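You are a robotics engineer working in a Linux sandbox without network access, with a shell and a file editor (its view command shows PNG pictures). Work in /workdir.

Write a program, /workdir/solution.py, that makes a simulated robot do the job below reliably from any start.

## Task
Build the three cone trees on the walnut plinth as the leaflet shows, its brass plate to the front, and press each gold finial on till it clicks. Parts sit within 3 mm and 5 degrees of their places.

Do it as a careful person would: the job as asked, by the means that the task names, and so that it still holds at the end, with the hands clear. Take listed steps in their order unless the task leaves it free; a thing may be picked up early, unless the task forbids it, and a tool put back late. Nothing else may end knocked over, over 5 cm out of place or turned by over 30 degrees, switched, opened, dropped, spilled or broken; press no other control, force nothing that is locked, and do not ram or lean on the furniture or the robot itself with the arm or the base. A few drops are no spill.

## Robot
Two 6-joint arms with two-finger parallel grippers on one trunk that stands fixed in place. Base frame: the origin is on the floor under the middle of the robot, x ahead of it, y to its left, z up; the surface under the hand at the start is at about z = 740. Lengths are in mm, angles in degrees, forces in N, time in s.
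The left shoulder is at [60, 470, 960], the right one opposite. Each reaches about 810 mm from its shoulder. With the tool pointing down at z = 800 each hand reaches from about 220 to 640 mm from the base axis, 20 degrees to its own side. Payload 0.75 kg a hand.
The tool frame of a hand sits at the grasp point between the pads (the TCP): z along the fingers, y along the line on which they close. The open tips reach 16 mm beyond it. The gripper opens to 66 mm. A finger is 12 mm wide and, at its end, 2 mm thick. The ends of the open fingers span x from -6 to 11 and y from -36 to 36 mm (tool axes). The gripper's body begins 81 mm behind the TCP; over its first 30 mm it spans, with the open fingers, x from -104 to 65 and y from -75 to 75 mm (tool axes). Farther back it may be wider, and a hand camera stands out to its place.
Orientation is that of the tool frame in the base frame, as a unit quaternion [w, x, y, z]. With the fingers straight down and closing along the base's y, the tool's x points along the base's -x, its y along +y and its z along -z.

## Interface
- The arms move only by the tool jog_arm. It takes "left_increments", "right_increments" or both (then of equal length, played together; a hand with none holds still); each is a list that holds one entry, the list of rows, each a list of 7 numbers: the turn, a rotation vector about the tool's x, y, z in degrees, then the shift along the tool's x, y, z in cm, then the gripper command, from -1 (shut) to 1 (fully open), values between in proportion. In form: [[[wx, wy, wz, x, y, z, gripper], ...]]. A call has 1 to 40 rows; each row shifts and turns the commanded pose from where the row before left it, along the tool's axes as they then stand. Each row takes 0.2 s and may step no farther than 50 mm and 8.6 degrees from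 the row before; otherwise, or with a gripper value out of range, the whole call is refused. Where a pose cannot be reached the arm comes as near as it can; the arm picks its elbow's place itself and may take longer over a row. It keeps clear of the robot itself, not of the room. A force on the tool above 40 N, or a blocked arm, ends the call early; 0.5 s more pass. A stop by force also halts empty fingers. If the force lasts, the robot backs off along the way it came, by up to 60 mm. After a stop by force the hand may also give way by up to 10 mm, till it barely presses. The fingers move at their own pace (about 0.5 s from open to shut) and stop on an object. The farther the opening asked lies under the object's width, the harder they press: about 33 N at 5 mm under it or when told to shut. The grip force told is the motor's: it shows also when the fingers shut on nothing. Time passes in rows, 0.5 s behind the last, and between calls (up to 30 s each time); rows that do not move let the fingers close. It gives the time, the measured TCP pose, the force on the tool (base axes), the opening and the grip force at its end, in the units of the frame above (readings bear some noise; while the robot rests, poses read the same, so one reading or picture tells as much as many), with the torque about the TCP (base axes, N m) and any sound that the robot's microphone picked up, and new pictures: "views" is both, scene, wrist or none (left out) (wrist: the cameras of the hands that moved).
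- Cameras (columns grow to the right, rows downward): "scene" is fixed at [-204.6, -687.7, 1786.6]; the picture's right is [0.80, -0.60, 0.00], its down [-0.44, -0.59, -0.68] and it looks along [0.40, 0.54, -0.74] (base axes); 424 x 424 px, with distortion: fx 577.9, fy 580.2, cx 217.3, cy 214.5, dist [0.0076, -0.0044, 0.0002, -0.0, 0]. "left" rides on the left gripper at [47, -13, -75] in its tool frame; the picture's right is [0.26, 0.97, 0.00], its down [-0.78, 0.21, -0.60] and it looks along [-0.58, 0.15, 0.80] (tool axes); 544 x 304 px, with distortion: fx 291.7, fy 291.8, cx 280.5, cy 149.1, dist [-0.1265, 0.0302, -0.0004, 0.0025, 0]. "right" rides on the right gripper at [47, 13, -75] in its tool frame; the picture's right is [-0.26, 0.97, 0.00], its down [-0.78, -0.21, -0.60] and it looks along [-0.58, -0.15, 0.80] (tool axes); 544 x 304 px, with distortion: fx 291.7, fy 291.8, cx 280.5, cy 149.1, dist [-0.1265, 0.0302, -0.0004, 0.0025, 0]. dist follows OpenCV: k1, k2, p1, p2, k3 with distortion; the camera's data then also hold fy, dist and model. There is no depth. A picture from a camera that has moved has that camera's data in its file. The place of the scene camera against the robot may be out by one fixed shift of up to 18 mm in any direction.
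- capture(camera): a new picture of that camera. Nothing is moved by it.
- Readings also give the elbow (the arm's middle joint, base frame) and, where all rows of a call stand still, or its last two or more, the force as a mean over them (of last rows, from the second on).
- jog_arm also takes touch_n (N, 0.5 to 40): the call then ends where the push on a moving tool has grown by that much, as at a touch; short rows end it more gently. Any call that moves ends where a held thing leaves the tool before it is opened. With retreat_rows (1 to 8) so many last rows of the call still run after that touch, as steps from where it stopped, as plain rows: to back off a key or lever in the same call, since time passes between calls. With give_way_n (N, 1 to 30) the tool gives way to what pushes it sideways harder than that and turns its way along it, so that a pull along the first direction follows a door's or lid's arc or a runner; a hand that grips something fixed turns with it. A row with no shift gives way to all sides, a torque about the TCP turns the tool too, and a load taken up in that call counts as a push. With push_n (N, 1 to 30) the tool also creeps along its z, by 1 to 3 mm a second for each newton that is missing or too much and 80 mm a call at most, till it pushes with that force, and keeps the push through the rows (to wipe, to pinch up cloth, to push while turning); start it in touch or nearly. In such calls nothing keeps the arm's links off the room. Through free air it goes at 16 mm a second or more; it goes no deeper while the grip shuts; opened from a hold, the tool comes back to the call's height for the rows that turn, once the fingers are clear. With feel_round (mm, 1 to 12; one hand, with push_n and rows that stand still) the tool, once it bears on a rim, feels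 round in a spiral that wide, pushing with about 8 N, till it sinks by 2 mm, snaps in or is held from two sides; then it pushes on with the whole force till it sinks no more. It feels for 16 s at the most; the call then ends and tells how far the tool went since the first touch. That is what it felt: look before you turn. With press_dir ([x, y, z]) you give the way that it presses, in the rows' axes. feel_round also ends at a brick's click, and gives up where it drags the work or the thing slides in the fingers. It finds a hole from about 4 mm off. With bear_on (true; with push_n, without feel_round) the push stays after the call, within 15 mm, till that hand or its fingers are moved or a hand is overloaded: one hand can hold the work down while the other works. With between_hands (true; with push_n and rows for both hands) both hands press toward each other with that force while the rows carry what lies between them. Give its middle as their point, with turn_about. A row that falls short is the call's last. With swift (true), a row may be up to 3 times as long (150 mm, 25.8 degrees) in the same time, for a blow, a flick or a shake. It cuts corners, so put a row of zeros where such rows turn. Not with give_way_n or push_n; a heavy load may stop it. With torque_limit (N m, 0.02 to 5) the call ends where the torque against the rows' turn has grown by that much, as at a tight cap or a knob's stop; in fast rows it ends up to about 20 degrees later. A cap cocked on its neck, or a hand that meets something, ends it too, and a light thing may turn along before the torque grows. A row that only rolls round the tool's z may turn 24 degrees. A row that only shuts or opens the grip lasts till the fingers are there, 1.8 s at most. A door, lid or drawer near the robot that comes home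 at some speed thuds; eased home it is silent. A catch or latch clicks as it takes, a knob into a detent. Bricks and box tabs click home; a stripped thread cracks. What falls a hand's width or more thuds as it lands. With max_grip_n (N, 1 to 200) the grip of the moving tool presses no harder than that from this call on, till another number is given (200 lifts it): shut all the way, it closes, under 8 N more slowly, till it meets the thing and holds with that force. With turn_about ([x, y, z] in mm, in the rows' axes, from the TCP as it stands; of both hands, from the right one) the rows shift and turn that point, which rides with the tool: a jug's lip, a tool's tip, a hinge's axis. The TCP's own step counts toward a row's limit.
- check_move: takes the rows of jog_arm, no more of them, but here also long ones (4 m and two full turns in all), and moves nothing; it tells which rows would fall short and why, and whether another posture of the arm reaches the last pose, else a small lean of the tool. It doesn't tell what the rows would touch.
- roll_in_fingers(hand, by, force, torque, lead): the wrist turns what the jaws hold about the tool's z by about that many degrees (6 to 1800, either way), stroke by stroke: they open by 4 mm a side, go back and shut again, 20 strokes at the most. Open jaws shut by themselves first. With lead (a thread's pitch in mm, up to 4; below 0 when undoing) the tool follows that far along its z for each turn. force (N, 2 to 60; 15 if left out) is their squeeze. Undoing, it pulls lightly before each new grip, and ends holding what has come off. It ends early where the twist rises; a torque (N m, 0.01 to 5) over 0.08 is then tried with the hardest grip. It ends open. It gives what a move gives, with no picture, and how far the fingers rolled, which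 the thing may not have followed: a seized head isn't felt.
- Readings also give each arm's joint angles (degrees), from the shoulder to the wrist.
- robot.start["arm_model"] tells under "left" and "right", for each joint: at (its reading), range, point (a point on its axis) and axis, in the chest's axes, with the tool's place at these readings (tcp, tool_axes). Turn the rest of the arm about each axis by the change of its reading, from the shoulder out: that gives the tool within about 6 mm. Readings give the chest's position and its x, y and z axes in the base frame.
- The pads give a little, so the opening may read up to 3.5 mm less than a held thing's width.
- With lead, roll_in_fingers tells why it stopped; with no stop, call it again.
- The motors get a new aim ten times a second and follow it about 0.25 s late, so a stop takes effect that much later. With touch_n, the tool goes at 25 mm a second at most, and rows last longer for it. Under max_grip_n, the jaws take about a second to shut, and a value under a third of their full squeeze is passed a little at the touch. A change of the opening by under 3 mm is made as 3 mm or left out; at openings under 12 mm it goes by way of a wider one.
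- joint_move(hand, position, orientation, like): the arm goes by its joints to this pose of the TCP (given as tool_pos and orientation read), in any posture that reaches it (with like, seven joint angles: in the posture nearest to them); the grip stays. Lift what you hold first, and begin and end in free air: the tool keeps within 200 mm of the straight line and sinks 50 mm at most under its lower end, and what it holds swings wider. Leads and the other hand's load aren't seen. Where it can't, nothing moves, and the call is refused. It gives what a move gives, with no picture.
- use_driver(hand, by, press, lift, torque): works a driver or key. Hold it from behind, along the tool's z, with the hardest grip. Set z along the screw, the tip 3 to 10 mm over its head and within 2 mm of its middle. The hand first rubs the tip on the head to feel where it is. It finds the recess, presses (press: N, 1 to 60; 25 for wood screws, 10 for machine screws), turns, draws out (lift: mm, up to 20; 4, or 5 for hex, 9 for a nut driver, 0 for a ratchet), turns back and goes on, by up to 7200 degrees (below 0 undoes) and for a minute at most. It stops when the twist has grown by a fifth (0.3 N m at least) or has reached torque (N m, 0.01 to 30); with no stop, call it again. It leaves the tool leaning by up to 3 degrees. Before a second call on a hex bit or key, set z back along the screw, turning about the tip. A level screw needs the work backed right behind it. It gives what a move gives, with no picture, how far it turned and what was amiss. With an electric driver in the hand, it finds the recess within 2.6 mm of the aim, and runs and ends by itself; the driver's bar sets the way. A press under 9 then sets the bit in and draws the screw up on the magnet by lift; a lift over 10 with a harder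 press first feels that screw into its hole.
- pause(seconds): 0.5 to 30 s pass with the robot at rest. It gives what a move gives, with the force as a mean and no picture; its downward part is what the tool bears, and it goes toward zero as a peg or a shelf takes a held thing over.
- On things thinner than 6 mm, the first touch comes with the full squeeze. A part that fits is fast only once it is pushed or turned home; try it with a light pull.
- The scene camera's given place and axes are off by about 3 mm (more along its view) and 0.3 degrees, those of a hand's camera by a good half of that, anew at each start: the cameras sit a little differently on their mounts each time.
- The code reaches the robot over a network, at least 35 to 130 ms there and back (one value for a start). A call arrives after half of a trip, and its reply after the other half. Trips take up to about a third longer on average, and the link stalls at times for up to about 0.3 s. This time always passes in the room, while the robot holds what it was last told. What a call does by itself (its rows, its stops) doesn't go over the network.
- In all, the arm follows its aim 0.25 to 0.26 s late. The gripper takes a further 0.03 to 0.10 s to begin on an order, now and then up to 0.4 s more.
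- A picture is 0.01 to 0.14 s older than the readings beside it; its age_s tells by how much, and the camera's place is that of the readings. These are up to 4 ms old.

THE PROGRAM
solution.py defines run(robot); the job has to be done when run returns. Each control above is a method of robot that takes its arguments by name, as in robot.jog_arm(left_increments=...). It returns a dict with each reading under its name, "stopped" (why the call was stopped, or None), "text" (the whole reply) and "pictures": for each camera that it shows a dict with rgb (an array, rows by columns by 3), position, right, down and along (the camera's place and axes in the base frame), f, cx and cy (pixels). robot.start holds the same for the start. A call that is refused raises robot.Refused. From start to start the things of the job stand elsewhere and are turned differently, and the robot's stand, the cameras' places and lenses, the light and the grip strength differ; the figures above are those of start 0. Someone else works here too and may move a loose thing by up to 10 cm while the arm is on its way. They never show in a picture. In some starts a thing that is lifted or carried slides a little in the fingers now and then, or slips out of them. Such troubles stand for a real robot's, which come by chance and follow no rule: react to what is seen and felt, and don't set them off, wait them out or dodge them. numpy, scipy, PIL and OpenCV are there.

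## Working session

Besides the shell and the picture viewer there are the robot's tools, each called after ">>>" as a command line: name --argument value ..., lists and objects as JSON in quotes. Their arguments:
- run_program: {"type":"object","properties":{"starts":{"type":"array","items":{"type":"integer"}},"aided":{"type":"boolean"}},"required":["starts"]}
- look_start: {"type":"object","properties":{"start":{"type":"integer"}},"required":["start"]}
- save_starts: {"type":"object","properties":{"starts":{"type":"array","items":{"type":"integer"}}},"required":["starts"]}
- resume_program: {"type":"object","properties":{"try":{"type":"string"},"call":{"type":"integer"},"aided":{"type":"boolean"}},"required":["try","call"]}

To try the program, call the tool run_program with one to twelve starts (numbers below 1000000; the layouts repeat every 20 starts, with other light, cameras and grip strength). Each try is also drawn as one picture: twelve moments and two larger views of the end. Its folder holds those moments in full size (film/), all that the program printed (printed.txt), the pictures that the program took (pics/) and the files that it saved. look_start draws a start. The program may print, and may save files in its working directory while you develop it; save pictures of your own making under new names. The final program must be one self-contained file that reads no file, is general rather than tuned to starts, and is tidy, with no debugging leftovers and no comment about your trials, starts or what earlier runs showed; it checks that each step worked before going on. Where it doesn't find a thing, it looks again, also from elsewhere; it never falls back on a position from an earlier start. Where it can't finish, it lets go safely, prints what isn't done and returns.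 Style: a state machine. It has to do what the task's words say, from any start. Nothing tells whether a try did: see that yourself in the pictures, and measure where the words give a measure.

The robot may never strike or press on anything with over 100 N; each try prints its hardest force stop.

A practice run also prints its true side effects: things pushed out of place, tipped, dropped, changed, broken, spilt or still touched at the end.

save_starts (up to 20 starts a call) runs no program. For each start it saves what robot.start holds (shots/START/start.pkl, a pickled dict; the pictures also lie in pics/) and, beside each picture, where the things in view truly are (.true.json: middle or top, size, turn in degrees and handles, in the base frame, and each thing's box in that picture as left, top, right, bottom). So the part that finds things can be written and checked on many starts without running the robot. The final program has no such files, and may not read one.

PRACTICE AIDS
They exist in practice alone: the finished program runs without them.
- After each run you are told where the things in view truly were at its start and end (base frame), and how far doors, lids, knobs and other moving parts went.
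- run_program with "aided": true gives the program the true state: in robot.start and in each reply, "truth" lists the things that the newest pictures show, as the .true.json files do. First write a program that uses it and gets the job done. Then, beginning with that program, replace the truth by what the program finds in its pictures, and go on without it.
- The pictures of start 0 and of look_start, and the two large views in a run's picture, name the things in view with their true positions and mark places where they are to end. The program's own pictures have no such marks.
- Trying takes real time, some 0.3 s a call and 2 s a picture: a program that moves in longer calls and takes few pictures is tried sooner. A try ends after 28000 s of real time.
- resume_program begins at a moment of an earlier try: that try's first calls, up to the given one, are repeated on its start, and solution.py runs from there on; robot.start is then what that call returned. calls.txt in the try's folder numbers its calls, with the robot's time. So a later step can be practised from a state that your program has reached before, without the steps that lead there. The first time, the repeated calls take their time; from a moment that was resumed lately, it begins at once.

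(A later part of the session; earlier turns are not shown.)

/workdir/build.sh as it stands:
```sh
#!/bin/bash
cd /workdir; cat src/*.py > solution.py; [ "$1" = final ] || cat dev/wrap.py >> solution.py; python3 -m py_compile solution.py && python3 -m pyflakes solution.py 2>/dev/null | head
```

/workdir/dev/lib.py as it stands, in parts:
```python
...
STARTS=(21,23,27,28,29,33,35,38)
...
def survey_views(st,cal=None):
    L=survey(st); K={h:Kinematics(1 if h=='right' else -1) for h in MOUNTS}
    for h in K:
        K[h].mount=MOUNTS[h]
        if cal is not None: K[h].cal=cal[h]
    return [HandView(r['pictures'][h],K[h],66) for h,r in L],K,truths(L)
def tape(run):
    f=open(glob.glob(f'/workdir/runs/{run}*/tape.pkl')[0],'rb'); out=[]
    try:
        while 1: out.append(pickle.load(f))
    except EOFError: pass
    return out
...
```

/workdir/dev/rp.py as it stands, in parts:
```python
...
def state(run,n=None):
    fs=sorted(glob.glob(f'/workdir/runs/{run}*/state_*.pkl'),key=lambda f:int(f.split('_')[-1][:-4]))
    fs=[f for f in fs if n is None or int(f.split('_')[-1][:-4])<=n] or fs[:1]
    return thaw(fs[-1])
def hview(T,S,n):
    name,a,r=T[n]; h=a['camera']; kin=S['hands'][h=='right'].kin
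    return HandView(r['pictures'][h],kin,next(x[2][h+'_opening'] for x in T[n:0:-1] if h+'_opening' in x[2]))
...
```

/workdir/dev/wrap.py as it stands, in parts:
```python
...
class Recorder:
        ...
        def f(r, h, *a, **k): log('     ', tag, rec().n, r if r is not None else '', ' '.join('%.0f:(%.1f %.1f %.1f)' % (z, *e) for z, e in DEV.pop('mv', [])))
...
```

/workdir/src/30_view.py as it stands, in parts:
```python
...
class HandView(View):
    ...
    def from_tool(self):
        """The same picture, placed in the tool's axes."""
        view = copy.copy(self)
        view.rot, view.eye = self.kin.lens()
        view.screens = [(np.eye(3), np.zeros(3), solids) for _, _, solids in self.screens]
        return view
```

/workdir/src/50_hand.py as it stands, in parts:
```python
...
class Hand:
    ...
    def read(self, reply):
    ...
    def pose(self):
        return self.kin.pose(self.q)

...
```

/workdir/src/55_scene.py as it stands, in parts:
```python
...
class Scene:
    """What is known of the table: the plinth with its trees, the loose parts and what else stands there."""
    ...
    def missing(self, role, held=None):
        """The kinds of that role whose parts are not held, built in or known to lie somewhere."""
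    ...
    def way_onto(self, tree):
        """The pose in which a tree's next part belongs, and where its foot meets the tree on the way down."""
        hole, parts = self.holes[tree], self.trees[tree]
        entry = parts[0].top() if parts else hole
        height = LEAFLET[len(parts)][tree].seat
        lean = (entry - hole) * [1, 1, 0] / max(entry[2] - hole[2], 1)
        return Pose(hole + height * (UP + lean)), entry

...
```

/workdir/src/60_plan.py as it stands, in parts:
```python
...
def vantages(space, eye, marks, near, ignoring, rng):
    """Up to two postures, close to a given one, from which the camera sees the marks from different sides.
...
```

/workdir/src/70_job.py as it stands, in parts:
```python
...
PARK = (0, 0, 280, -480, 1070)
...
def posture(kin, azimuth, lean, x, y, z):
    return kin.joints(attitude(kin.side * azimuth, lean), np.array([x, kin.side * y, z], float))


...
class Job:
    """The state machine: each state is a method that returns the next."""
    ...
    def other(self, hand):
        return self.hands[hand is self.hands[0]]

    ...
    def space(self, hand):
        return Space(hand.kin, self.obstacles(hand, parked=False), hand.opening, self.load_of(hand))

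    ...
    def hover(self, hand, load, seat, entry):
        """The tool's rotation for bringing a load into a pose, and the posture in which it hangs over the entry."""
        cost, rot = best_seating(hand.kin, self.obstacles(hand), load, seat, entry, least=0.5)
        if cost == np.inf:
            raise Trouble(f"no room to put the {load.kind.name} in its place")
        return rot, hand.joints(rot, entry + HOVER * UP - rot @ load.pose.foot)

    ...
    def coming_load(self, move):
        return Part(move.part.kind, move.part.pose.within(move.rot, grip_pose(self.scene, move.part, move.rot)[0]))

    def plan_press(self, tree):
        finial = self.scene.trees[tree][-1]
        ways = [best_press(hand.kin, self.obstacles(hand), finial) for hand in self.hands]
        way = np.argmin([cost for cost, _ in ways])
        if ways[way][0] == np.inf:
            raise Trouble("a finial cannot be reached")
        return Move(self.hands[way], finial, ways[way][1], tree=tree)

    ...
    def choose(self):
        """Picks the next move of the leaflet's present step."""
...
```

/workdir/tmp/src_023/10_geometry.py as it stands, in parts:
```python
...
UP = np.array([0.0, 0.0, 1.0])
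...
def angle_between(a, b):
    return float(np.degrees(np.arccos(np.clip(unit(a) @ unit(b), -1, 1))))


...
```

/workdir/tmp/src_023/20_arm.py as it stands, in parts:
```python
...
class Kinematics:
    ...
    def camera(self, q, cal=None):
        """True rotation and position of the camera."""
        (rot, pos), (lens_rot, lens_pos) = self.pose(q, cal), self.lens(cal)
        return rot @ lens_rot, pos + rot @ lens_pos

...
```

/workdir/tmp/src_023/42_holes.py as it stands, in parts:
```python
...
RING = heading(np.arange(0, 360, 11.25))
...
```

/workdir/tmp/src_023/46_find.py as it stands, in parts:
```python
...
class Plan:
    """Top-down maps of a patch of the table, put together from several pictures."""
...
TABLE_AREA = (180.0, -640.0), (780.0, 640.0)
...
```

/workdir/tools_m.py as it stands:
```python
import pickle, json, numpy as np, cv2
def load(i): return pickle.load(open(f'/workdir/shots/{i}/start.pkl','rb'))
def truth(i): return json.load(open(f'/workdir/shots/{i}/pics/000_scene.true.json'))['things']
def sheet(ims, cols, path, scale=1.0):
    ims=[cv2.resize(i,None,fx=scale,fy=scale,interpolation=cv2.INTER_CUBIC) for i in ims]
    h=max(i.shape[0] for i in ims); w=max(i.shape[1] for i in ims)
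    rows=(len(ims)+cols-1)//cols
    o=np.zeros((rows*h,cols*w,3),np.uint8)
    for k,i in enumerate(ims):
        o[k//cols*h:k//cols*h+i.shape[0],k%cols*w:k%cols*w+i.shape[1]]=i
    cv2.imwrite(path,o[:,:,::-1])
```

```bash
cd /workdir && cat > dev/t40.py <<'EOF'
exec(open('/workdir/dev/rp.py').read())
run=sys.argv[1]
T=tape(run)
def job_at(n):
    S=state(run,n); j=Job.__new__(Job); j.__dict__.update(S); j.move=j.hold=None; j.vain_tours=0; j.rng=np.random.default_rng(0)
    j.relays=0
    j.scene.unpressed=set()
    for h in j.hands:
        h.clicked=False
        k=next(i for i in range(1,len(T)) if T[i][0]=='capture' and T[i][1]['camera']==h.name)
        h.view=hview(T,S,k)
    return j
ns=sorted(int(f.split('_')[-1][:-4]) for f in glob.glob(f'/workdir/runs/{run}/state_*.pkl'))
for n in ns:
    j=job_at(n); t0=time.time()
    try:
        st=j.choose()
    except Trouble as e:
        print(n,'trouble',e); continue
    m=j.move
    if m is None: print(n,st.__name__); continue
    t1=time.time()
    out=[n,st.__name__,m.hand.name,m.part.kind.name,m.tree,'lean %.0f'%angle_between(-m.rot[:,2],m.part.pose.axis),'%.1fs'%(t1-t0)]
    if m.tree is not None:
        sc=j.scene; hand=m.hand; tree=m.tree
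        o=j.other(hand); o.q=posture(o.kin,*PARK)
        seat,top=sc.way_onto(tree); near=j.hover(hand,j.coming_load(m),seat,top)[1]
        marks = top + np.vstack([[0, 0, 0], 11 * RING[::8]] + [[0, 0, 7], [0, 0, -12], [0, 0, -22]] * bool(sc.trees[tree]))
        vs=vantages(j.space(hand), hand.view.from_tool(), marks, near, sc.trees[tree] + [sc.plinth], j.rng)
        out+=[len(vs),[np.round(hand.kin.camera(q)[1]-top) for q in vs],'%.1fs'%(time.time()-t1)]
    print(*out)
    for tree,parts in enumerate(j.scene.trees):
        if len(parts)==6:
            mv=j.plan_press(tree); print('   press',tree,mv.hand.name,'lean %.0f'%angle_between(-mv.rot[:,2],UP))
EOF
python3 dev/t40.py 023_start41; python3 dev/t40.py 023_start49
```

```text
48 sight right long rod 1 lean 35 0.8s 2 [array([-68., -71.,  94.]), array([-91.,   5.,  98.])] 0.2s
87 sight right medium rod 2 lean 35 0.4s 2 [array([-174.,  -11.,   60.]), array([-85., -19., 100.])] 0.1s
119 sight right short rod 0 lean 35 0.2s 2 [array([ 26.,  64., 153.]), array([-85.,  23.,  95.])] 0.1s
155 sight right spool 0 lean 35 0.8s 2 [array([-34.,  67.,  90.]), array([-90.,  34.,  60.])] 0.1s
205 sight right spool 2 lean 35 0.4s 2 [array([-34., -90.,  50.]), array([-82., -36.,  47.])] 0.1s
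251 approach right spool None lean 10 1.3s
301 approach right spool None lean 10 1.5s
325 sight left spool 1 lean 45 0.2s 2 [array([-136.,   43.,   10.]), array([-74.,  79.,  43.])] 0.1s
378 sight right medium disc 2 lean 35 0.8s 2 [array([-34., -90.,  50.]), array([-82., -36.,  47.])] 0.1s
421 sight left large disc 1 lean 45 0.4s 2 [array([-132.,    9.,    5.]), array([-104.,   68.,   61.])] 0.1s
466 approach left small disc None lean 10 1.2s
487 sight right small disc 0 lean 35 0.2s 2 [array([-44.,  55.,  88.]), array([-95.,  43.,  42.])] 0.1s
549 sight right small disc 0 lean 35 0.2s 2 [array([-44.,  55.,  88.]), array([-95.,  43.,  42.])] 0.1s
596 sight right paisley cone 1 lean 25 0.6s 2 [array([-39., -88.,  52.]), array([-85., -36.,  56.])] 0.1s
636 sight right striped cone 2 lean 25 0.5s 2 [array([-23., -93.,  52.]), array([-67., -22.,  88.])] 0.1s
673 sight right brocade cone 0 lean 10 0.2s 2 [array([-80.,  45.,  66.]), array([-50., -12.,  92.])] 0.1s
707 sight left collar 1 lean 35 0.7s 2 [array([-34., 106.,  57.]), array([-82.,  38.,  54.])] 0.0s
771 sight left collar 2 lean 35 0.4s 2 [array([-29., 133.,  14.]), array([-54.,  75.,  76.])] 0.1s
804 sight left collar 1 lean 35 0.3s 2 [array([-34., 106.,  57.]), array([-82.,  38.,  54.])] 0.0s
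887 sight right finial 0 lean 10 0.8s 2 [array([-67., -69.,  52.]), array([-50., -12.,  92.])] 0.1s
48 sight left short rod 0 lean 35 0.8s 2 [array([-104.,   58.,   96.]), array([-16.,  90.,  97.])] 0.2s
85 sight left long rod 1 lean 35 0.4s 2 [array([-83.,  50.,  98.]), array([ 5., 89., 98.])] 0.1s
116 sight left medium rod 2 lean 35 0.2s 2 [array([ 85.,  70., 114.]), array([-2., 89., 95.])] 0.1s
150 sight left spool 2 lean 35 0.9s 2 [array([-44.,  41.,  87.]), array([ 3., 94., 41.])] 0.1s
199 sight left spool 0 lean 35 0.4s 2 [array([-65.,  58.,  62.]), array([-92.,  -6.,  58.])] 0.1s
241 sight left spool 1 lean 35 0.2s 2 [array([-70.,  56.,  48.]), array([-93., -13.,  41.])] 0.1s
291 sight left small disc 0 lean 35 0.8s 2 [array([-65.,  58.,  62.]), array([-92.,  -6.,  58.])] 0.1s
333 sight left large disc 1 lean 35 0.4s 2 [array([-90.,  57.,  38.]), array([-93., -13.,  41.])] 0.1s
383 sight left large disc 1 lean 35 0.4s 2 [array([-90.,  57.,  38.]), array([-93., -13.,  41.])] 0.1s
433 sight left medium disc 2 lean 35 0.2s 2 [array([-64.,  30.,  92.]), array([-13.,  93.,  41.])] 0.1s
483 sight left medium disc 2 lean 35 0.2s 2 [array([-64.,  30.,  92.]), array([-13.,  93.,  41.])] 0.1s
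527 sight left brocade cone 0 lean 35 0.8s 2 [array([-92.,  58.,  47.]), array([-32.,  86.,  97.])] 0.1s
564 sight right paisley cone 1 lean 45 0.4s 2 [array([ -11., -111.,   18.]), array([-78., -76.,  51.])] 0.1s
611 sight left striped cone 2 lean 45 0.2s 2 [array([ 9., 50., 92.]), array([19., 92., 41.])] 0.1s
650 sight left collar 1 lean 25 0.8s 2 [array([-108.,   31.,   60.]), array([-52.,  82.,  58.])] 0.1s
734 trouble a collar was not found
782 trouble a collar was not found
830 trouble a collar was not found
878 trouble a collar was not found
926 trouble a collar was not found
974 trouble a collar was not found
1022 trouble a collar was not found
1070 trouble a collar was not found
1118 trouble a collar was not found
```

```bash
cd /workdir && cat > dev/t10.py <<'EOF'
exec(open('/workdir/dev/lib.py').read())
CALS=pickle.load(open('/workdir/tmp/cals.pkl','rb')); OUT={}
for st in STARTS:
    V,K,T=survey_views(st,CALS[st]); t0=time.time(); M=Plan(V,*TABLE_AREA); S=Scene(CALS[st]['holes'],M)
    print(st,len(S.loose),'%.1fs'%(time.time()-t0),[k.name for r in 'rod spool disc cone collar finial'.split() for k in S.missing(r)],[(p.kind.name,round(angle_between(p.pose.axis,UP)),round(np.degrees(np.arctan2(*p.pose.axis[1::-1])))) for p in S.loose if angle_between(p.pose.axis,UP)>1.5],[(t['name'],t['tilt'],t['yaw']) for t in T if t['tilt']])
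EOF
python3 dev/t10.py
```

```text
21 18 12.6s [] [('finial', 90, -38), ('finial', 90, -153)] [('gold finial', 90, 51.0), ('gold finial', 90, -63.0)]
23 18 11.4s [] [('finial', 90, -59)] []
27 18 12.6s [] [('spool', 17, 0), ('spool', 13, -1), ('collar', 12, 99), ('finial', 90, -39)] [('wooden spool', 14, -27.0), ('daisy collar', 12, -165.0), ('wooden spool', 17, -54.0), ('gold finial', 90, 51.0)]
28 18 12.6s [] [('collar', 12, 95), ('finial', 90, 45)] [('daisy collar', 12, -39.0)]
29 18 10.8s [] [] []
33 18 10.4s [] [('finial', 90, -60)] [('gold finial', 90, 30.0)]
35 18 9.7s [] [] []
38 18 9.6s [] [] []
```

```bash
cd /workdir && ./build.sh
```

```text
(no output)
```

>>> run_program --starts '[43,48,56,50,51,52]' --aided true

```text
start 43: the program ran to its end; ended at 2063 s after 1356 calls; force stops 0; side effects: none; picture: runs/024_start43/film.png
truly, at the start (base frame, mm): medium rod middle [590.0, -80.0, 832.0], turned -90.0 degrees; wooden spool middle [598.0, 172.0, 763.0], turned 2.0 degrees; medium disc middle [340.0, 235.0, 756.0], turned -90.0 degrees; striped tree cone middle [455.0, -265.0, 796.0], turned -90.0 degrees; daisy collar middle [555.0, 360.0, 756.0], turned -90.0 degrees; long rod middle [590.0, 60.0, 842.0], turned -90.0 degrees; wooden spool middle [373.0, 168.0, 763.0], turned 89.0 degrees; large disc middle [606.0, 250.0, 756.0], turned 75.0 degrees; paisley tree cone middle [578.0, -285.0, 806.0], turned 120.0 degrees; daisy collar middle [466.0, 390.0, 756.0], turned -45.0 degrees; short rod middle [590.0, -10.0, 822.0], turned -90.0 degrees; wooden spool middle [504.0, 193.0, 763.0], turned 157.0 degrees; small disc middle [473.0, 267.0, 756.0], turned -73.0 degrees; brocade tree cone middle [364.0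, -281.0, 786.0], turned -2.0 degrees; daisy collar middle [369.0, 333.0, 756.0], turned -2.0 degrees; gold finial middle [545.0, -380.0, 761.0], turned -90.0 degrees
truly, at the end (base frame, mm): medium rod middle [456.0, 97.0, 838.0], turned -80.0 degrees; wooden spool middle [456.0, 96.0, 791.0], turned -9.0 degrees; medium disc middle [456.0, 96.0, 818.0], turned -166.0 degrees; striped tree cone middle [240.0, -14.0, 759.0], turned 91.0 degrees; daisy collar middle [556.0, 360.0, 756.0], turned -90.0 degrees; long rod middle [455.0, -10.0, 848.0], turned -101.0 degrees; wooden spool middle [455.0, -9.0, 791.0], turned 29.0 degrees; large disc middle [456.0, -9.0, 818.0], turned 37.0 degrees; paisley tree cone middle [455.0, -11.0, 871.0], turned 179.0 degrees; daisy collar middle [467.0, 390.0, 756.0], turned -45.0 degrees; short rod middle [456.0, -114.0, 828.0], turned -168.0 degrees; wooden spool middle [456.0, -114.0, 791.0], turned -112.0 degrees; small disc middle [457.0, -114.0, 818.0], turned -163.0 degrees; brocade tree cone middle [455.0, -114.0, 851.0], turned 8.0 degrees; daisy collar middle [370.0, 333.0, 756.0], turned -2.0 degrees; gold finial middle [545.0, -380.0, 761.0], turned -90.0 degrees
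trouble: the right arm stopped early: stopped in row 32 (right hand): the held thing left the tool; the commanded pose is now the measured one
trouble: a cone was not found
trouble: a cone was not found
trouble: a cone was not found
trouble: a cone was not found
trouble: a cone was not found
trouble: a cone was not found
trouble: a cone was not found
trouble: a cone was not found
trouble: a cone was not found
trouble: a cone was not found
trouble: a cone was not found
trouble: a cone was not found
trouble: a cone was not found
trouble: a cone was not found
trouble: a cone was not found
trouble: a cone was not found
not done: the right tree lacks collar, finial
not done: the middle tree lacks collar, finial
not done: the left tree lacks striped cone, collar, finial
built [4, 4, 3] calls 1356 cpu 164 MB 392

start 48: the program ran to its end; ended at 2566 s after 1694 calls; force stops 0; side effects: tr bead2 on the floor; picture: runs/024_start48/film.png
truly, at the start (base frame, mm): medium rod middle [490.0, -80.0, 832.0], turned -90.0 degrees; wooden spool middle [448.0, 13.0, 763.0], turned 95.0 degrees; medium disc middle [240.0, 235.0, 756.0], turned -90.0 degrees; striped tree cone middle [359.0, -245.0, 796.0], turned 129.0 degrees; daisy collar middle [459.0, 401.0, 756.0], turned -84.0 degrees; long rod middle [490.0, 60.0, 842.0], turned -90.0 degrees; wooden spool middle [508.0, -146.0, 763.0], turned 153.0 degrees; large disc middle [519.0, 250.0, 756.0], turned -40.0 degrees; paisley tree cone middle [475.0, -265.0, 806.0], turned -20.0 degrees; daisy collar middle [311.0, 324.0, 756.0], turned -155.0 degrees; short rod middle [490.0, -10.0, 822.0], turned -90.0 degrees; wooden spool middle [230.0, -50.0, 763.0], turned -90.0 degrees; small disc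 middle [356.0, 209.0, 756.0], turned -107.0 degrees; brocade tree cone middle [259.0, -252.0, 786.0], turned -175.0 degrees; daisy collar middle [359.0, 446.0, 755.0], turned -39.0 degrees; gold finial middle [445.0, -380.0, 761.0], turned -90.0 degrees
truly, at the end (base frame, mm): medium disc middle [355.0, 94.0, 818.0], turned -21.0 degrees; striped tree cone middle [354.0, 94.0, 861.0], turned 69.0 degrees; daisy collar middle [359.0, -115.0, 843.0], turned -74.0 degrees; large disc middle [356.0, -9.0, 818.0], turned 8.0 degrees; paisley tree cone middle [355.0, -8.0, 871.0], turned -73.0 degrees; daisy collar middle [354.0, 94.0, 863.0], turned -95.0 degrees; wooden spool middle [358.0, -116.0, 791.0], turned -112.0 degrees; small disc middle [358.0, -116.0, 818.0], turned -9.0 degrees; brocade tree cone middle [359.0, -115.0, 851.0], turned 134.0 degrees; daisy collar middle [355.0, -8.0, 883.0], turned 66.0 degrees; gold finial middle [359.0, -116.0, 908.0], turned -92.0 degrees; gold finial middle [354.0, 94.0, 928.0], turned 169.0 degrees
trouble: the left arm stopped early: stopped in row 3 (left hand): the held thing left the tool; the commanded pose is now the measured one
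trouble: the finial has slid in the fingers
trouble: the finial has slid in the fingers
trouble: the tree was not seen
trouble: the tree was not seen
trouble: the tree was not seen
trouble: the tree was not seen
trouble: the tree was not seen
trouble: the tree was not seen
trouble: the tree was not seen
trouble: the tree was not seen
trouble: the tree was not seen
trouble: the tree was not seen
trouble: the tree was not seen
trouble: the tree was not seen
trouble: the tree was not seen
trouble: the tree was not seen
not done: the middle tree's finial has not clicked
built [6, 6, 6] calls 1694 cpu 144 MB 393

start 56: the program ran to its end; ended at 2753 s after 1935 calls; force stops 1, the hardest at 40 N; side effects: none; picture: runs/024_start56/film.png
truly, at the start (base frame, mm): medium rod middle [490.0, -30.0, 832.0], turned -90.0 degrees; wooden spool middle [251.0, 212.0, 763.0], turned -29.0 degrees; medium disc middle [240.0, 285.0, 756.0], turned -90.0 degrees; striped tree cone middle [367.0, -199.0, 796.0], turned 44.0 degrees; daisy collar middle [493.0, 486.0, 756.0], turned 18.0 degrees; long rod middle [490.0, 110.0, 842.0], turned -90.0 degrees; wooden spool middle [261.0, 102.0, 763.0], turned -19.0 degrees; large disc middle [472.0, 330.0, 756.0], turned 98.0 degrees; paisley tree cone middle [475.0, -215.0, 806.0], turned -20.0 degrees; daisy collar middle [378.0, 373.0, 756.0], turned -47.0 degrees; short rod middle [490.0, 40.0, 822.0], turned -90.0 degrees; wooden spool middle [230.0, 0.0, 763.0], turned -90.0 degrees; small disc middle [340.0, 275.0, 756.0], turned 29.0 degrees; brocade tree cone middle [277.0, -216.0, 786.0], turned 2.0 degrees; daisy collar middle [339.0, 477.0, 756.0], turned 13.0 degrees; gold finial middle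 [440.0, -347.0, 757.0], turned -104.0 degrees
truly, at the end (base frame, mm): wooden spool middle [355.0, 145.0, 791.0], turned 2.0 degrees; medium disc middle [355.0, 145.0, 818.0], turned -41.0 degrees; striped tree cone middle [355.0, 144.0, 861.0], turned -17.0 degrees; daisy collar middle [357.0, 37.0, 883.0], turned -2.0 degrees; wooden spool middle [355.0, -64.0, 791.0], turned 4.0 degrees; large disc middle [355.0, 38.0, 818.0], turned -176.0 degrees; paisley tree cone middle [357.0, 37.0, 871.0], turned -29.0 degrees; daisy collar middle [353.0, -62.0, 843.0], turned 59.0 degrees; small disc middle [354.0, -63.0, 818.0], turned 146.0 degrees; brocade tree cone middle [353.0, -62.0, 851.0], turned -12.0 degrees; daisy collar middle [355.0, 144.0, 863.0], turned 44.0 degrees; gold finial middle [441.0, -347.0, 757.0], turned -104.0 degrees; gold finial middle [352.0, -61.0, 908.0], turned -133.0 degrees; gold finial middle [265.0, -330.0, 761.0], turned -90.0 degrees
trouble: the right arm stopped early: stopped in row 3 (right hand): the held thing left the tool; the commanded pose is now the measured one
trouble: the right arm stopped early: stopped in row 7 (right hand): the held thing left the tool; the commanded pose is now the measured one
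trouble: the finial did not click
trouble: the right arm stopped early: stopped in row 7 (right hand): the held thing left the tool; the commanded pose is now the measured one
trouble: the right arm stopped early: stopped in row 7 (right hand): the held thing left the tool; the commanded pose is now the measured one
trouble: the right arm stopped early: stopped in row 7 (right hand): the held thing left the tool; the commanded pose is now the measured one
trouble: the right arm stopped early: stopped in row 7 (right hand): the held thing left the tool; the commanded pose is now the measured one
trouble: the right arm stopped early: stopped in row 1 (right hand): the held thing left the tool; the commanded pose is now the measured one
trouble: the finial did not click
trouble: the finial did not click
trouble: the finial did not click
trouble: the finial did not click
trouble: the right arm stopped early: stopped in row 3 (right hand): the held thing left the tool; the commanded pose is now the measured one
trouble: the finial did not click
trouble: the right arm stopped early: stopped in row 1 (right hand): the force on the tool passed its limit at 40 N (the readings are from after the stop); the commanded pose is now the measured one
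trouble: the finial did not click
not done: the right tree's finial has not clicked
not done: the middle tree lacks finial
not done: the left tree lacks finial
built [6, 5, 5] calls 1935 cpu 142 MB 392

start 50: the program ran to its end; ended at 3058 s after 1989 calls; force stops 1, the hardest at 40 N; side effects: none; picture: runs/024_start50/film.png
truly, at the start (base frame, mm): medium rod middle [540.0, -30.0, 832.0], turned -90.0 degrees; wooden spool middle [497.0, 22.0, 763.0], turned 2.0 degrees; medium disc middle [290.0, 285.0, 756.0], turned -90.0 degrees; striped tree cone middle [405.0, -215.0, 796.0], turned -90.0 degrees; daisy collar middle [520.0, 377.0, 756.0], turned 20.0 degrees; long rod middle [540.0, 110.0, 842.0], turned -90.0 degrees; wooden spool middle [301.0, 165.0, 763.0], turned 30.0 degrees; large disc middle [499.0, 282.0, 756.0], turned -167.0 degrees; paisley tree cone middle [525.0, -215.0, 806.0], turned -20.0 degrees; daisy collar middle [431.0, 434.0, 756.0], turned 26.0 degrees; short rod middle [540.0, 40.0, 822.0], turned -90.0 degrees; wooden spool middle [569.0, -113.0, 763.0], turned -141.0 degrees; small disc middle [391.0, 330.0, 756.0], turned -173.0 degrees; brocade tree cone middle [290.0, -215.0, 786.0], turned 50.0 degrees; daisy collar middle [305.0, 410.0, 756.0], turned -90.0 degrees; gold finial middle [495.0, -330.0, 761.0], turned -90.0 degrees
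truly, at the end (base frame, mm): wooden spool middle [406.0, 144.0, 791.0], turned 61.0 degrees; medium disc middle [406.0, 143.0, 818.0], turned -21.0 degrees; striped tree cone middle [408.0, 142.0, 861.0], turned -154.0 degrees; daisy collar middle [408.0, 142.0, 863.0], turned 22.0 degrees; wooden spool middle [406.0, -66.0, 791.0], turned 50.0 degrees; large disc middle [406.0, 38.0, 818.0], turned -87.0 degrees; paisley tree cone middle [407.0, 38.0, 871.0], turned -30.0 degrees; daisy collar middle [406.0, -67.0, 843.0], turned 105.0 degrees; small disc middle [405.0, -66.0, 818.0], turned -84.0 degrees; brocade tree cone middle [406.0, -67.0, 851.0], turned 41.0 degrees; daisy collar middle [407.0, 38.0, 883.0], turned 10.0 degrees; gold finial middle [406.0, 38.0, 948.0], turned -110.0 degrees; gold finial middle [405.0, -66.0, 908.0], turned -110.0 degrees; gold finial middle [408.0, 141.0, 928.0], turned -169.0 degrees
trouble: no spool can be reached
trouble: no spool can be reached
trouble: the paisley cone is no longer where it was
trouble: the finial did not click
trouble: the left arm stopped early: stopped in row 3 (left hand): the held thing left the tool; the commanded pose is now the measured one
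trouble: the right arm stopped early: stopped in row 4 (right hand): the held thing left the tool; the commanded pose is now the measured one
trouble: the left arm stopped early: stopped in row 3 (left hand): the held thing left the tool; the commanded pose is now the measured one
trouble: the left arm stopped early: stopped in row 3 (left hand): the held thing left the tool; the commanded pose is now the measured one
trouble: the left arm stopped early: stopped in row 1 (left hand): the force on the tool passed its limit at 40 N (the readings are from after the stop); the commanded pose is now the measured one
trouble: the finial did not click
trouble: the left arm stopped early: stopped in row 1 (left hand): the held thing left the tool; the commanded pose is now the measured one
trouble: the left arm stopped early: stopped in row 3 (left hand): the held thing left the tool; the commanded pose is now the measured one
trouble: the left arm stopped early: stopped in row 3 (left hand): the held thing left the tool; the commanded pose is now the measured one
trouble: the left arm stopped early: stopped in row 3 (left hand): the held thing left the tool; the commanded pose is now the measured one
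trouble: the left arm stopped early: stopped in row 3 (left hand): the held thing left the tool; the commanded pose is now the measured one
trouble: the left arm stopped early: stopped in row 3 (left hand): the held thing left the tool; the commanded pose is now the measured one
trouble: the left arm stopped early: stopped in row 3 (left hand): the held thing left the tool; the commanded pose is now the measured one
not done: the left tree's finial has not clicked
built [6, 6, 6] calls 1989 cpu 160 MB 391

start 51: the program ran to its end; ended at 1408 s after 1060 calls; force stops 0; side effects: tr collar2 is still touched; picture: runs/024_start51/film.png
truly, at the start (base frame, mm): medium rod middle [490.0, 20.0, 832.0], turned -90.0 degrees; wooden spool middle [451.0, 185.0, 763.0], turned -167.0 degrees; medium disc middle [240.0, 335.0, 756.0], turned -90.0 degrees; striped tree cone middle [355.0, -165.0, 796.0], turned -90.0 degrees; daisy collar middle [455.0, 435.0, 756.0], turned -165.0 degrees; long rod middle [490.0, 160.0, 842.0], turned -90.0 degrees; wooden spool middle [443.0, -14.0, 763.0], turned -94.0 degrees; large disc middle [470.0, 335.0, 756.0], turned -90.0 degrees; paisley tree cone middle [457.0, -152.0, 806.0], turned -63.0 degrees; daisy collar middle [471.0, 545.0, 755.0], turned -111.0 degrees; short rod middle [490.0, 90.0, 822.0], turned -90.0 degrees; wooden spool middle [264.0, 27.0, 763.0], turned 0.0 degrees; small disc middle [352.0, 379.0, 756.0], turned -145.0 degrees; brocade tree cone middle [240.0, -165.0, 786.0], turned 50.0 degrees; daisy collar middle [254.0, 494.0, 756.0], turned 99.0 degrees; gold finial middle [444.0, -266.0, 757.0], turned -157.0 degrees
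truly, at the end (base frame, mm): medium rod middle [355.0, 193.0, 838.0], turned -56.0 degrees; striped tree cone middle [354.0, 195.0, 861.0], turned -31.0 degrees; long rod middle [355.0, 87.0, 848.0], turned -79.0 degrees; paisley tree cone middle [353.0, 86.0, 871.0], turned -16.0 degrees; daisy collar middle [356.0, -17.0, 843.0], turned 120.0 degrees; short rod middle [356.0, -18.0, 828.0], turned -123.0 degrees; small disc middle [356.0, -18.0, 818.0], turned 97.0 degrees; brocade tree cone middle [356.0, -17.0, 851.0], turned 59.0 degrees; daisy collar middle [361.0, 197.0, 952.0], turned -146.0 degrees; gold finial middle [444.0, -267.0, 757.0], turned -157.0 degrees; gold finial middle [355.0, -281.0, 761.0], turned -90.0 degrees; gold finial middle [265.0, -281.0, 761.0], turned -90.0 degrees; walnut plinth middle [355.0, 87.0, 760.0], turned -90.0 degrees; cone board middle [356.0, 89.0, 755.0], turned -90.0 degrees; cone tree leaflet middle [717.0, 160.0, 873.0], turned -93.0 degrees
trouble: the collar is not on its tree
trouble: the collar did not go all the way down
trouble: the collar did not go all the way down
trouble: the collar did not go all the way down
trouble: the collar did not go all the way down
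trouble: the collar did not go all the way down
trouble: the collar did not go all the way down
trouble: no spot to put the collar down
trouble: no spot to put the collar down
trouble: no spot to put the collar down
trouble: no spot to put the collar down
trouble: no spot to put the collar down
trouble: no spot to put the collar down
trouble: no spot to put the collar down
trouble: no spot to put the collar down
trouble: no spot to put the collar down
trouble: no spot to put the collar down
trouble: no spot to put the collar down
trouble: no spot to put the collar down
trouble: no spot to put the collar down
trouble: no spot to put the collar down
not done: the right tree lacks finial
not done: the middle tree lacks finial
not done: the left tree lacks collar, finial
built [5, 5, 4] calls 1060 cpu 77 MB 393

start 52: the program ran to its end; ended at 2097 s after 1405 calls; force stops 0; side effects: none; picture: runs/024_start52/film.png
truly, at the start (base frame, mm): medium rod middle [490.0, -80.0, 832.0], turned -90.0 degrees; wooden spool middle [230.0, 90.0, 763.0], turned -90.0 degrees; medium disc middle [270.0, 209.0, 756.0], turned 106.0 degrees; striped tree cone middle [355.0, -265.0, 796.0], turned -90.0 degrees; daisy collar middle [472.0, 365.0, 756.0], turned -176.0 degrees; long rod middle [490.0, 60.0, 842.0], turned -90.0 degrees; wooden spool middle [446.0, -37.0, 763.0], turned 155.0 degrees; large disc middle [508.0, 269.0, 756.0], turned -21.0 degrees; paisley tree cone middle [475.0, -265.0, 806.0], turned -20.0 degrees; daisy collar middle [368.0, 428.0, 756.0], turned -27.0 degrees; short rod middle [490.0, -10.0, 822.0], turned -90.0 degrees; wooden spool middle [274.0, -41.0, 763.0], turned 88.0 degrees; small disc middle [378.0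, 206.0, 756.0], turned -101.0 degrees; brocade tree cone middle [240.0, -265.0, 786.0], turned 50.0 degrees; daisy collar middle [267.0, 398.0, 756.0], turned -171.0 degrees; gold finial middle [432.0, -370.0, 757.0], turned -52.0 degrees
truly, at the end (base frame, mm): medium rod middle [355.0, 95.0, 838.0], turned -145.0 degrees; wooden spool middle [354.0, 94.0, 791.0], turned 167.0 degrees; medium disc middle [355.0, 95.0, 818.0], turned -104.0 degrees; striped tree cone middle [428.0, 49.0, 766.0], turned 158.0 degrees; daisy collar middle [472.0, 365.0, 756.0], turned -176.0 degrees; long rod middle [353.0, -13.0, 848.0], turned -105.0 degrees; wooden spool middle [354.0, -13.0, 791.0], turned -82.0 degrees; large disc middle [353.0, -13.0, 818.0], turned -95.0 degrees; paisley tree cone middle [352.0, -14.0, 871.0], turned -16.0 degrees; daisy collar middle [368.0, 428.0, 756.0], turned -28.0 degrees; wooden spool middle [355.0, -117.0, 791.0], turned 14.0 degrees; brocade tree cone middle [355.0, -118.0, 851.0], turned 111.0 degrees; daisy collar middle [267.0, 398.0, 756.0], turned -171.0 degrees; gold finial middle [432.0, -370.0, 757.0], turned -52.0 degrees; gold finial middle [355.0, -380.0, 761.0], turned -90.0 degrees; gold finial middle [265.0, -380.0, 761.0], turned -90.0 degrees
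trouble: the large disc did not go on
trouble: the right arm stopped early: stopped in row 20 (right hand): the held thing left the tool; the commanded pose is now the measured one
trouble: a cone was not found
trouble: a cone was not found
trouble: a cone was not found
trouble: a cone was not found
trouble: a cone was not found
trouble: a cone was not found
trouble: a cone was not found
trouble: a cone was not found
trouble: a cone was not found
trouble: a cone was not found
trouble: a cone was not found
trouble: a cone was not found
trouble: a cone was not found
trouble: a cone was not found
trouble: a cone was not found
not done: the right tree lacks collar, finial
not done: the middle tree lacks collar, finial
not done: the left tree lacks striped cone, collar, finial
built [4, 4, 3] calls 1405 cpu 163 MB 391
```

```bash
cd /workdir; grep -n "finial" runs/024_start56/log.txt | head -5; awk '/== .*finial/{f=1} f' runs/024_start56/log.txt | cut -c1-230 | head -120
```

```text
374:   == right finial [ 358.3 -327.5  746.1] tilt 0 -> 0 None lean 10 q [ 20.8  20.  129.2  17.   28.  -75.2]
398:   book 0 finial True
400:   == right press finial [357.3 -65.8 895.4] tilt 0 -> 0 None lean 10 q [ 52.7  26.2  81.7   1.5  63.9 -18.4]
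445:   == right press finial [357.3 -65.4 894.9] tilt 1 -> 0 None lean 10 q [ 51.4  27.4  79.9   5.   66.4 -40.8]
504:   == right press finial [356.5 -61.  893. ] tilt 0 -> 0 None lean 10 q [53.8 26.8 81.2 -0.7 63.4 -6.5]
   == right finial [ 358.3 -327.5  746.1] tilt 0 -> 0 None lean 10 q [ 20.8  20.  129.2  17.   28.  -75.2]
[757 t958 c35] sight
      go left 1 [ -1.3 -27.6 114.3  -1.6  92.   -2.6] miss [-2.3 -0.8  1.7]
      go right 1 [ 51.3  24.9  89.8   0.1  61.5 -19.6] miss [ 1.3 -3.7 -7.2]
      go right 2 [ 58.9  30.7  75.    0.7  66.4 -16.4] miss [ 1.2  1.3 -2.5]
   fit measured d [ 2.2 -1.9 -1.1] foot [357.1 -65.2 811. ] tilt 0.7 sup 0.62 T[440.0, -347.0, 757.0] 90
   fit tenon_in d [-0.1 -1.1  0. ] foot [357.9 -65.9 892.3] tilt 0.4 sup 0.64 T[440.0, -347.0, 757.0] 90
[762 t969 c35] approach
      go right 2 [ 18.9   8.  129.2  14.3  39.5 -72.8] miss [-1.3  2.8  1.9]
   fit approach d [-0.2  1.  -0. ] foot [ 358.1 -326.4  746.1] tilt 0.0 sup 0.77 T[440.0, -347.0, 757.0] 90
[765 t975 c35] grasp
   grip [ 3.2  0.  10.2] lean 10.1 open 21.6 y off 1.6
[771 t983 c35] carry
   held 772 [ 3.4  0.4 10.1] lean 10.5 side -0.0 sup 0.71 open 21.6 mid [ 359.5 -326.3  806.5] T[440.0, -347.0, 757.0] 90
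[772 t983 c35] mate
      go right 2 [53.3 25.1 79.5 -1.1 67.3 -6.6] miss [ 0.7 -2.2 -5.7]
   held 774 [ 3.4  0.4 10.1] lean 9.8 side -0.3 sup 0.59 open 21.6 mid [358.6 -68.3 930.1] T[440.0, -347.0, 757.0] 90
   fit measured d [ 0. -0. -0.] foot [357.4 -65.6 811. ] tilt 0.7 sup 0.60 T[440.0, -347.0, 757.0] 90
   fit tenon_in d [-0.1 -1.1  0.1] foot [357.9 -65.9 892.3] tilt 0.4 sup 0.62 T[440.0, -347.0, 757.0] 90
      sink 780 True 791:(0.5 0.4 -0.1) 912:(0.3 1.0 0.2) 909:(-0.2 0.3 0.4) 906:(0.2 -0.9 0.0) 904:(0.5 -0.3 -1.4) 901:(-0.6 1.3 0.6) 899:(1.0 0.4 0.1)
      sink 781 True 896:(0.2 1.2 -0.7)
   held 782 [ 3.3  0.4 10.1] lean 10.2 side 0.1 sup 0.64 open 21.6 mid [358.2 -64.6 911.1] T[440.0, -347.0, 757.0] 90
[782 t992 c36] release
   fit see_placed d [-0.4  0.  -1.6] foot [357.3 -65.8 895.4] tilt 0.4 sup 0.64 T[440.0, -347.0, 757.0] 90
   book 0 finial True
[786 t996 c36] choose
   == right press finial [357.3 -65.8 895.4] tilt 0 -> 0 None lean 10 q [ 52.7  26.2  81.7   1.5  63.9 -18.4]
[786 t996 c36] sight
      go right 1 [ 51.6  20.2  86.4   0.4  71.3 -33.5] miss [1.2 0.9 0.7]
      go right 2 [ 60.   23.1  82.7   2.2  63.  -17.6] miss [-0.7 -1.5 -2.6]
   fit measured d [ 0.5  0.3 -0.6] foot [357.3 -65.4 894.9] tilt 1.2 sup 0.67 T[440.0, -347.0, 757.0] 90
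[790 t1001 c36] press
      go right 2 [ 52.6  25.1  76.3   1.5  71.2 -18.3] miss [-0.4 -2.1 -4.5]
      push 1.5 z 934.8 [-0.5  0.1 -1.7] [0.5 0.8 5.2] 13.0
      push 3.0 z 934.1 [-0.3  0.1 -0.7] [ 3.9  5.8 11.9] 13.7
      push 4.5 z 934.1 [-0.1  0.  -0. ] [ 2.9  4.2 11. ] 13.7
      push 6.0 z 934.1 [-0.2 -0.1  0. ] [ 0.4  1.6 11.1] 13.7
      push 7.5 z 933.4 [ 0.6 -1.5 -0.7] [ 0.9 -0.1 12.7] 14.1
      !! 802 None ['heard: snap']
      push 9.0 z 932.2 [-0.  -2.4 -1.2] [ 0.7  0.9 13.5] 14.3
      !! 803 stopped in row 3 (right hand): the held thing left the tool; the commanded pose is now the measured one []
   TROUBLE 803 the right arm stopped early: stopped in row 3 (right hand): the held thing left the tool; the commanded pose is now the measured one
[803 t1015 c36] recover
[805 t1018 c36] survey
      go right 2 [ -2.8 -26.9 114.8  -0.5  93.   -3. ] miss [-2.  -0.2 -1.6]
      go left 1 [  3.3 -27.5 121.4  -3.4  95.9  -8.6] miss [-0.6 -0.1 -2.4]
      go left 1 [ 26.8   3.9  86.8   6.6 107.7  26.5] miss [ 2.6 -0.6 -4.2]
      go left 1 [ 34.2  34.3  48.9   7.5  94.3 103.6] miss [ 0.6 -2.2 -5.2]
      go left 1 [63.   7.9 84.2  3.7 95.  41.9] miss [-1.3  3.1  3. ]
      go left 1 [57.6  7.6 79.  -1.9 92.5 -3.7] miss [ 0.5 -1.5 -0.4]
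      go left 1 [ 48.6   7.2  80.3  -4.  102.  -13.7] miss [ 0.1 -0.4 -1. ]
      go left 1 [ 56.4  12.7  78.6  -8.1  96.6 -35.3] miss [ 2.3 -1.1 -1.2]
      go left 1 [ 64.5  29.3  61.3 -37.1 110.4 -63.2] miss [-3.1 -1.7 -0.4]
      go left 1 [ 38.4  32.8  46.3  -1.3 100.5 -83.2] miss [ 2.6  2.1 -1.4]
      go left 1 [ -3.5   9.5  76.4  -1.3  93.5 -95. ] miss [-1.4  1.4 -2.3]
      go left 1 [ 11.1 -26.5 125.6 -22.3  76.9 -96. ] miss [-0.7 -2.1  0.8]
      go left 1 [ -1.  -27.  113.6  -2.2  92.6  -2.6] miss [-1.3  0.4  2.8]
      go right 1 [  1.9 -27.6 121.1  -2.8  97.1  -7.8] miss [ 0.4 -1.6  0.7]
      go right 1 [ 26.    4.1  87.    7.1 108.9  27.5] miss [ 2.4  2.1 -5.1]
      go right 1 [ 32.9  34.8  48.1   7.8  96.9 103.9] miss [ 0.5 -1.4 -4.4]
      go right 1 [62.4  8.6 84.   3.7 96.  42.8] miss [-1.1  1.4  1.9]
      go right 1 [56.5  7.8 78.7 -1.7 94.7 -3.8] miss [ 0.7 -0.3  2. ]
      go right 1 [ 47.6   7.   80.7  -3.5 103.7 -12.5] miss [-1.8 -1.4 -0.8]
      go right 1 [ 55.6  13.   78.8  -7.8  98.5 -34.6] miss [ 0.4  0.7 -3.1]
      go right 1 [ 63.2  29.7  61.  -36.9 111.8 -63.6] miss [-1.2  1.6 -0.5]
      go right 1 [ 37.8  33.2  45.7  -1.1 102.6 -82.2] miss [-0.2 -0.6 -1. ]
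      go right 1 [ -4.7   9.9  75.8  -0.4  95.2 -94.7] miss [-1.  -3.  -0.6]
      go right 1 [  9.3 -26.1 125.6 -21.6  78.2 -96.6] miss [-0.4 -1.3  0.9]
      go right 1 [ -1.3 -26.6 114.2  -1.4  93.5  -1.3] miss [-1.5  2.4  0.3]
   stock 2 [('finia', 269, -328, 746, 0), ('finia', 458, -348, 757, 90)] holes [355.7 -65.1 774.1 356.3  40.6 774.2 353.6 147.4 775.2]
[852 t1094 c43] choose
   == right press finial [357.3 -65.4 894.9] tilt 1 -> 0 None lean 10 q [ 51.4  27.4  79.9   5.   66.4 -40.8]
[852 t1094 c43] sight
      go right 2 [ 59.4  26.   79.4   3.3  67.6 -30.3] miss [ -0.2  -2.  -12.9]
      go right 2 [ 50.3  26.1  75.3  10.5  72.6 -58.4] miss [0.4 0.6 0.3]
   fit measured d [-0.8  0.4 -1. ] foot [356.5 -64.9 893.9] tilt 1.3 sup 0.68 T[440.0, -347.0, 757.0] 90
[856 t1107 c43] press
      go right 1 [ 51.6  25.9  74.4   4.8  73.6 -39.8] miss [ 0.4 -0.9 -0.4]
      push 1.5 z 933.3 [ 0.1 -1.5 -2.6] [-6.6 -7.1  3.3] 13.2
      push 3.0 z 933.5 [ 1.2 -1.2  0.2] [0.5 2.4 6.8] 13.2
      push 4.5 z 932.7 [ 1.3 -0.3 -0.8] [ 3.6  5.2 10.6] 13.7
      push 6.0 z 932.7 [ 1.5 -0.5 -0. ] [-0.3  1.  10.1] 13.9
      push 7.5 z 932.1 [ 2.  -2.5 -0.6] [-1.5 -2.2 11.8] 14.3
      push 9.0 z 932.0 [ 2.1 -2.5 -0.1] [-1.2 -1.5 14. ] 14.1
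      push 10.5 z 932.0 [ 2.2 -2.5 -0. ] [ 3.4  2.7 16.7] 14.1
      push 12.0 z 932.2 [ 1.6 -1.8  0.1] [ 2.8  2.9 17.7] 14.1
      push 13.5 z 932.2 [ 1.6 -1.8  0. ] [ 0.9 -0.8 17.1] 14.1
      push 15.0 z 932.0 [ 1.6 -1.9 -0.2] [ 6.   5.6 23.5] 14.1
      push 16.5 z 931.8 [ 0.8 -1.5 -0.2] [ 4.1  3.3 24. ] 14.1
      push 18.0 z 931.8 [ 0.6 -1.8 -0. ] [ 2.4  1.7 23.2] 14.1
      push 19.5 z 931.6 [ 0.6 -1.8 -0.2] [ 5.3  5.4 27.2] 14.3
      push 21.0 z 931.6 [ 0.6 -1.9 -0. ] [ 3.8  2.9 27.8] 14.5
      push 22.5 z 930.8 [ 0.4 -1.7 -0.8] [ 1.6  1.5 30.9] 15.1
      push 24.0 z 930.8 [ 0.2 -1.9 -0. ] [ 4.6  4.7 32.7] 15.1
      push 25.5 z 931.0 [-0.2 -2.4  0.3] [-1.5 -3.1 31.9] 15.1
      push 27.0 z 931.0 [ 0.3 -2.4 -0. ] [ 0.6  0.7 32.1] 15.3
      push 28.5 z 931.0 [ 0.3 -2.4  0. ] [ 2.   1.6 33.8] 15.3
      push 30.0 z 931.0 [ 0.3 -2.4  0. ] [ 3.3  4.8 35.9] 15.3
      push 31.5 z 931.1 [ 0.7 -2.1  0.1] [-0.7 -0.7 35.1] 15.3
      !! 884 stopped in row 7 (right hand): the held thing left the tool; the commanded pose is now the measured one []
   TROUBLE 884 the right arm stopped early: stopped in row 7 (right hand): the held thing left the tool; the commanded pose is now the measured one
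[884 t1134 c44] recover
[886 t1136 c44] survey
      go right 1 [ -2.8 -26.8 114.7  -0.3  93.   -2.8] miss [-1.7  0.5 -1.4]
      go left 1 [ -2.8 -17.2 118.1  -7.1  91.2 -22.1] miss [ 0.8  0.1 -6.1]
      go left 1 [ 29.9   1.8  93.    5.1 109.8  17.4] miss [ 0.5 -0.7 -2.4]
      go left 1 [ 32.1  23.5  63.4  10.5  89.7 104.6] miss [ 0.7 -2.  -3.3]
      go left 1 [53.4  5.5 86.4  8.6 97.8 48.1] miss [-0.5  2.3  2.3]
      go left 1 [63.7  8.  79.9 -0.9 95.4 21.5] miss [-0.5 -1.1 -2.3]
      go left 1 [ 48.4   9.4  76.8   0.1 111.4   5. ] miss [ 0.3 -0.4  0.7]
      go left 1 [ 50.4  17.6  73.4  -4.7  95.2 -22.6] miss [-0.1 -0.5 -1.6]
      go left 1 [ 58.   31.5  62.3 -34.3 115.1 -52.4] miss [-0.  -1.  -0.5]
      go left 1 [ 35.   32.1  43.7   0.9 103.1 -75.7] miss [ 1.4  2.3 -1. ]
      go left 1 [ -7.5  10.4  72.    5.8  97.  -90.3] miss [-1.5  1.4 -0.6]
      go left 1 [ 22.3 -17.3 122.1 -30.6  77.7 -79.6] miss [ 0.2 -1.1  1.9]
      go left 1 [ -1.3 -26.8 113.8  -1.8  92.3  -2.6] miss [-0.4  0.4  1.4]
      go right 1 [-11.2 -28.9 123.9  -4.  101.8 -10. ] miss [-0.1 -1.2  1.4]
      go right 1 [ 31.5   0.   90.8  14.4 105.6  51.6] miss [ 4.3  0.8 -6.8]
      go right 1 [ 38.7  34.9  44.8   7.9 101.4  95.2] miss [ 0.1 -0.8 -4. ]
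      go right 1 [64.6  8.2 84.7  6.4 92.7 65.6] miss [-1.6  1.4  2.1]
```

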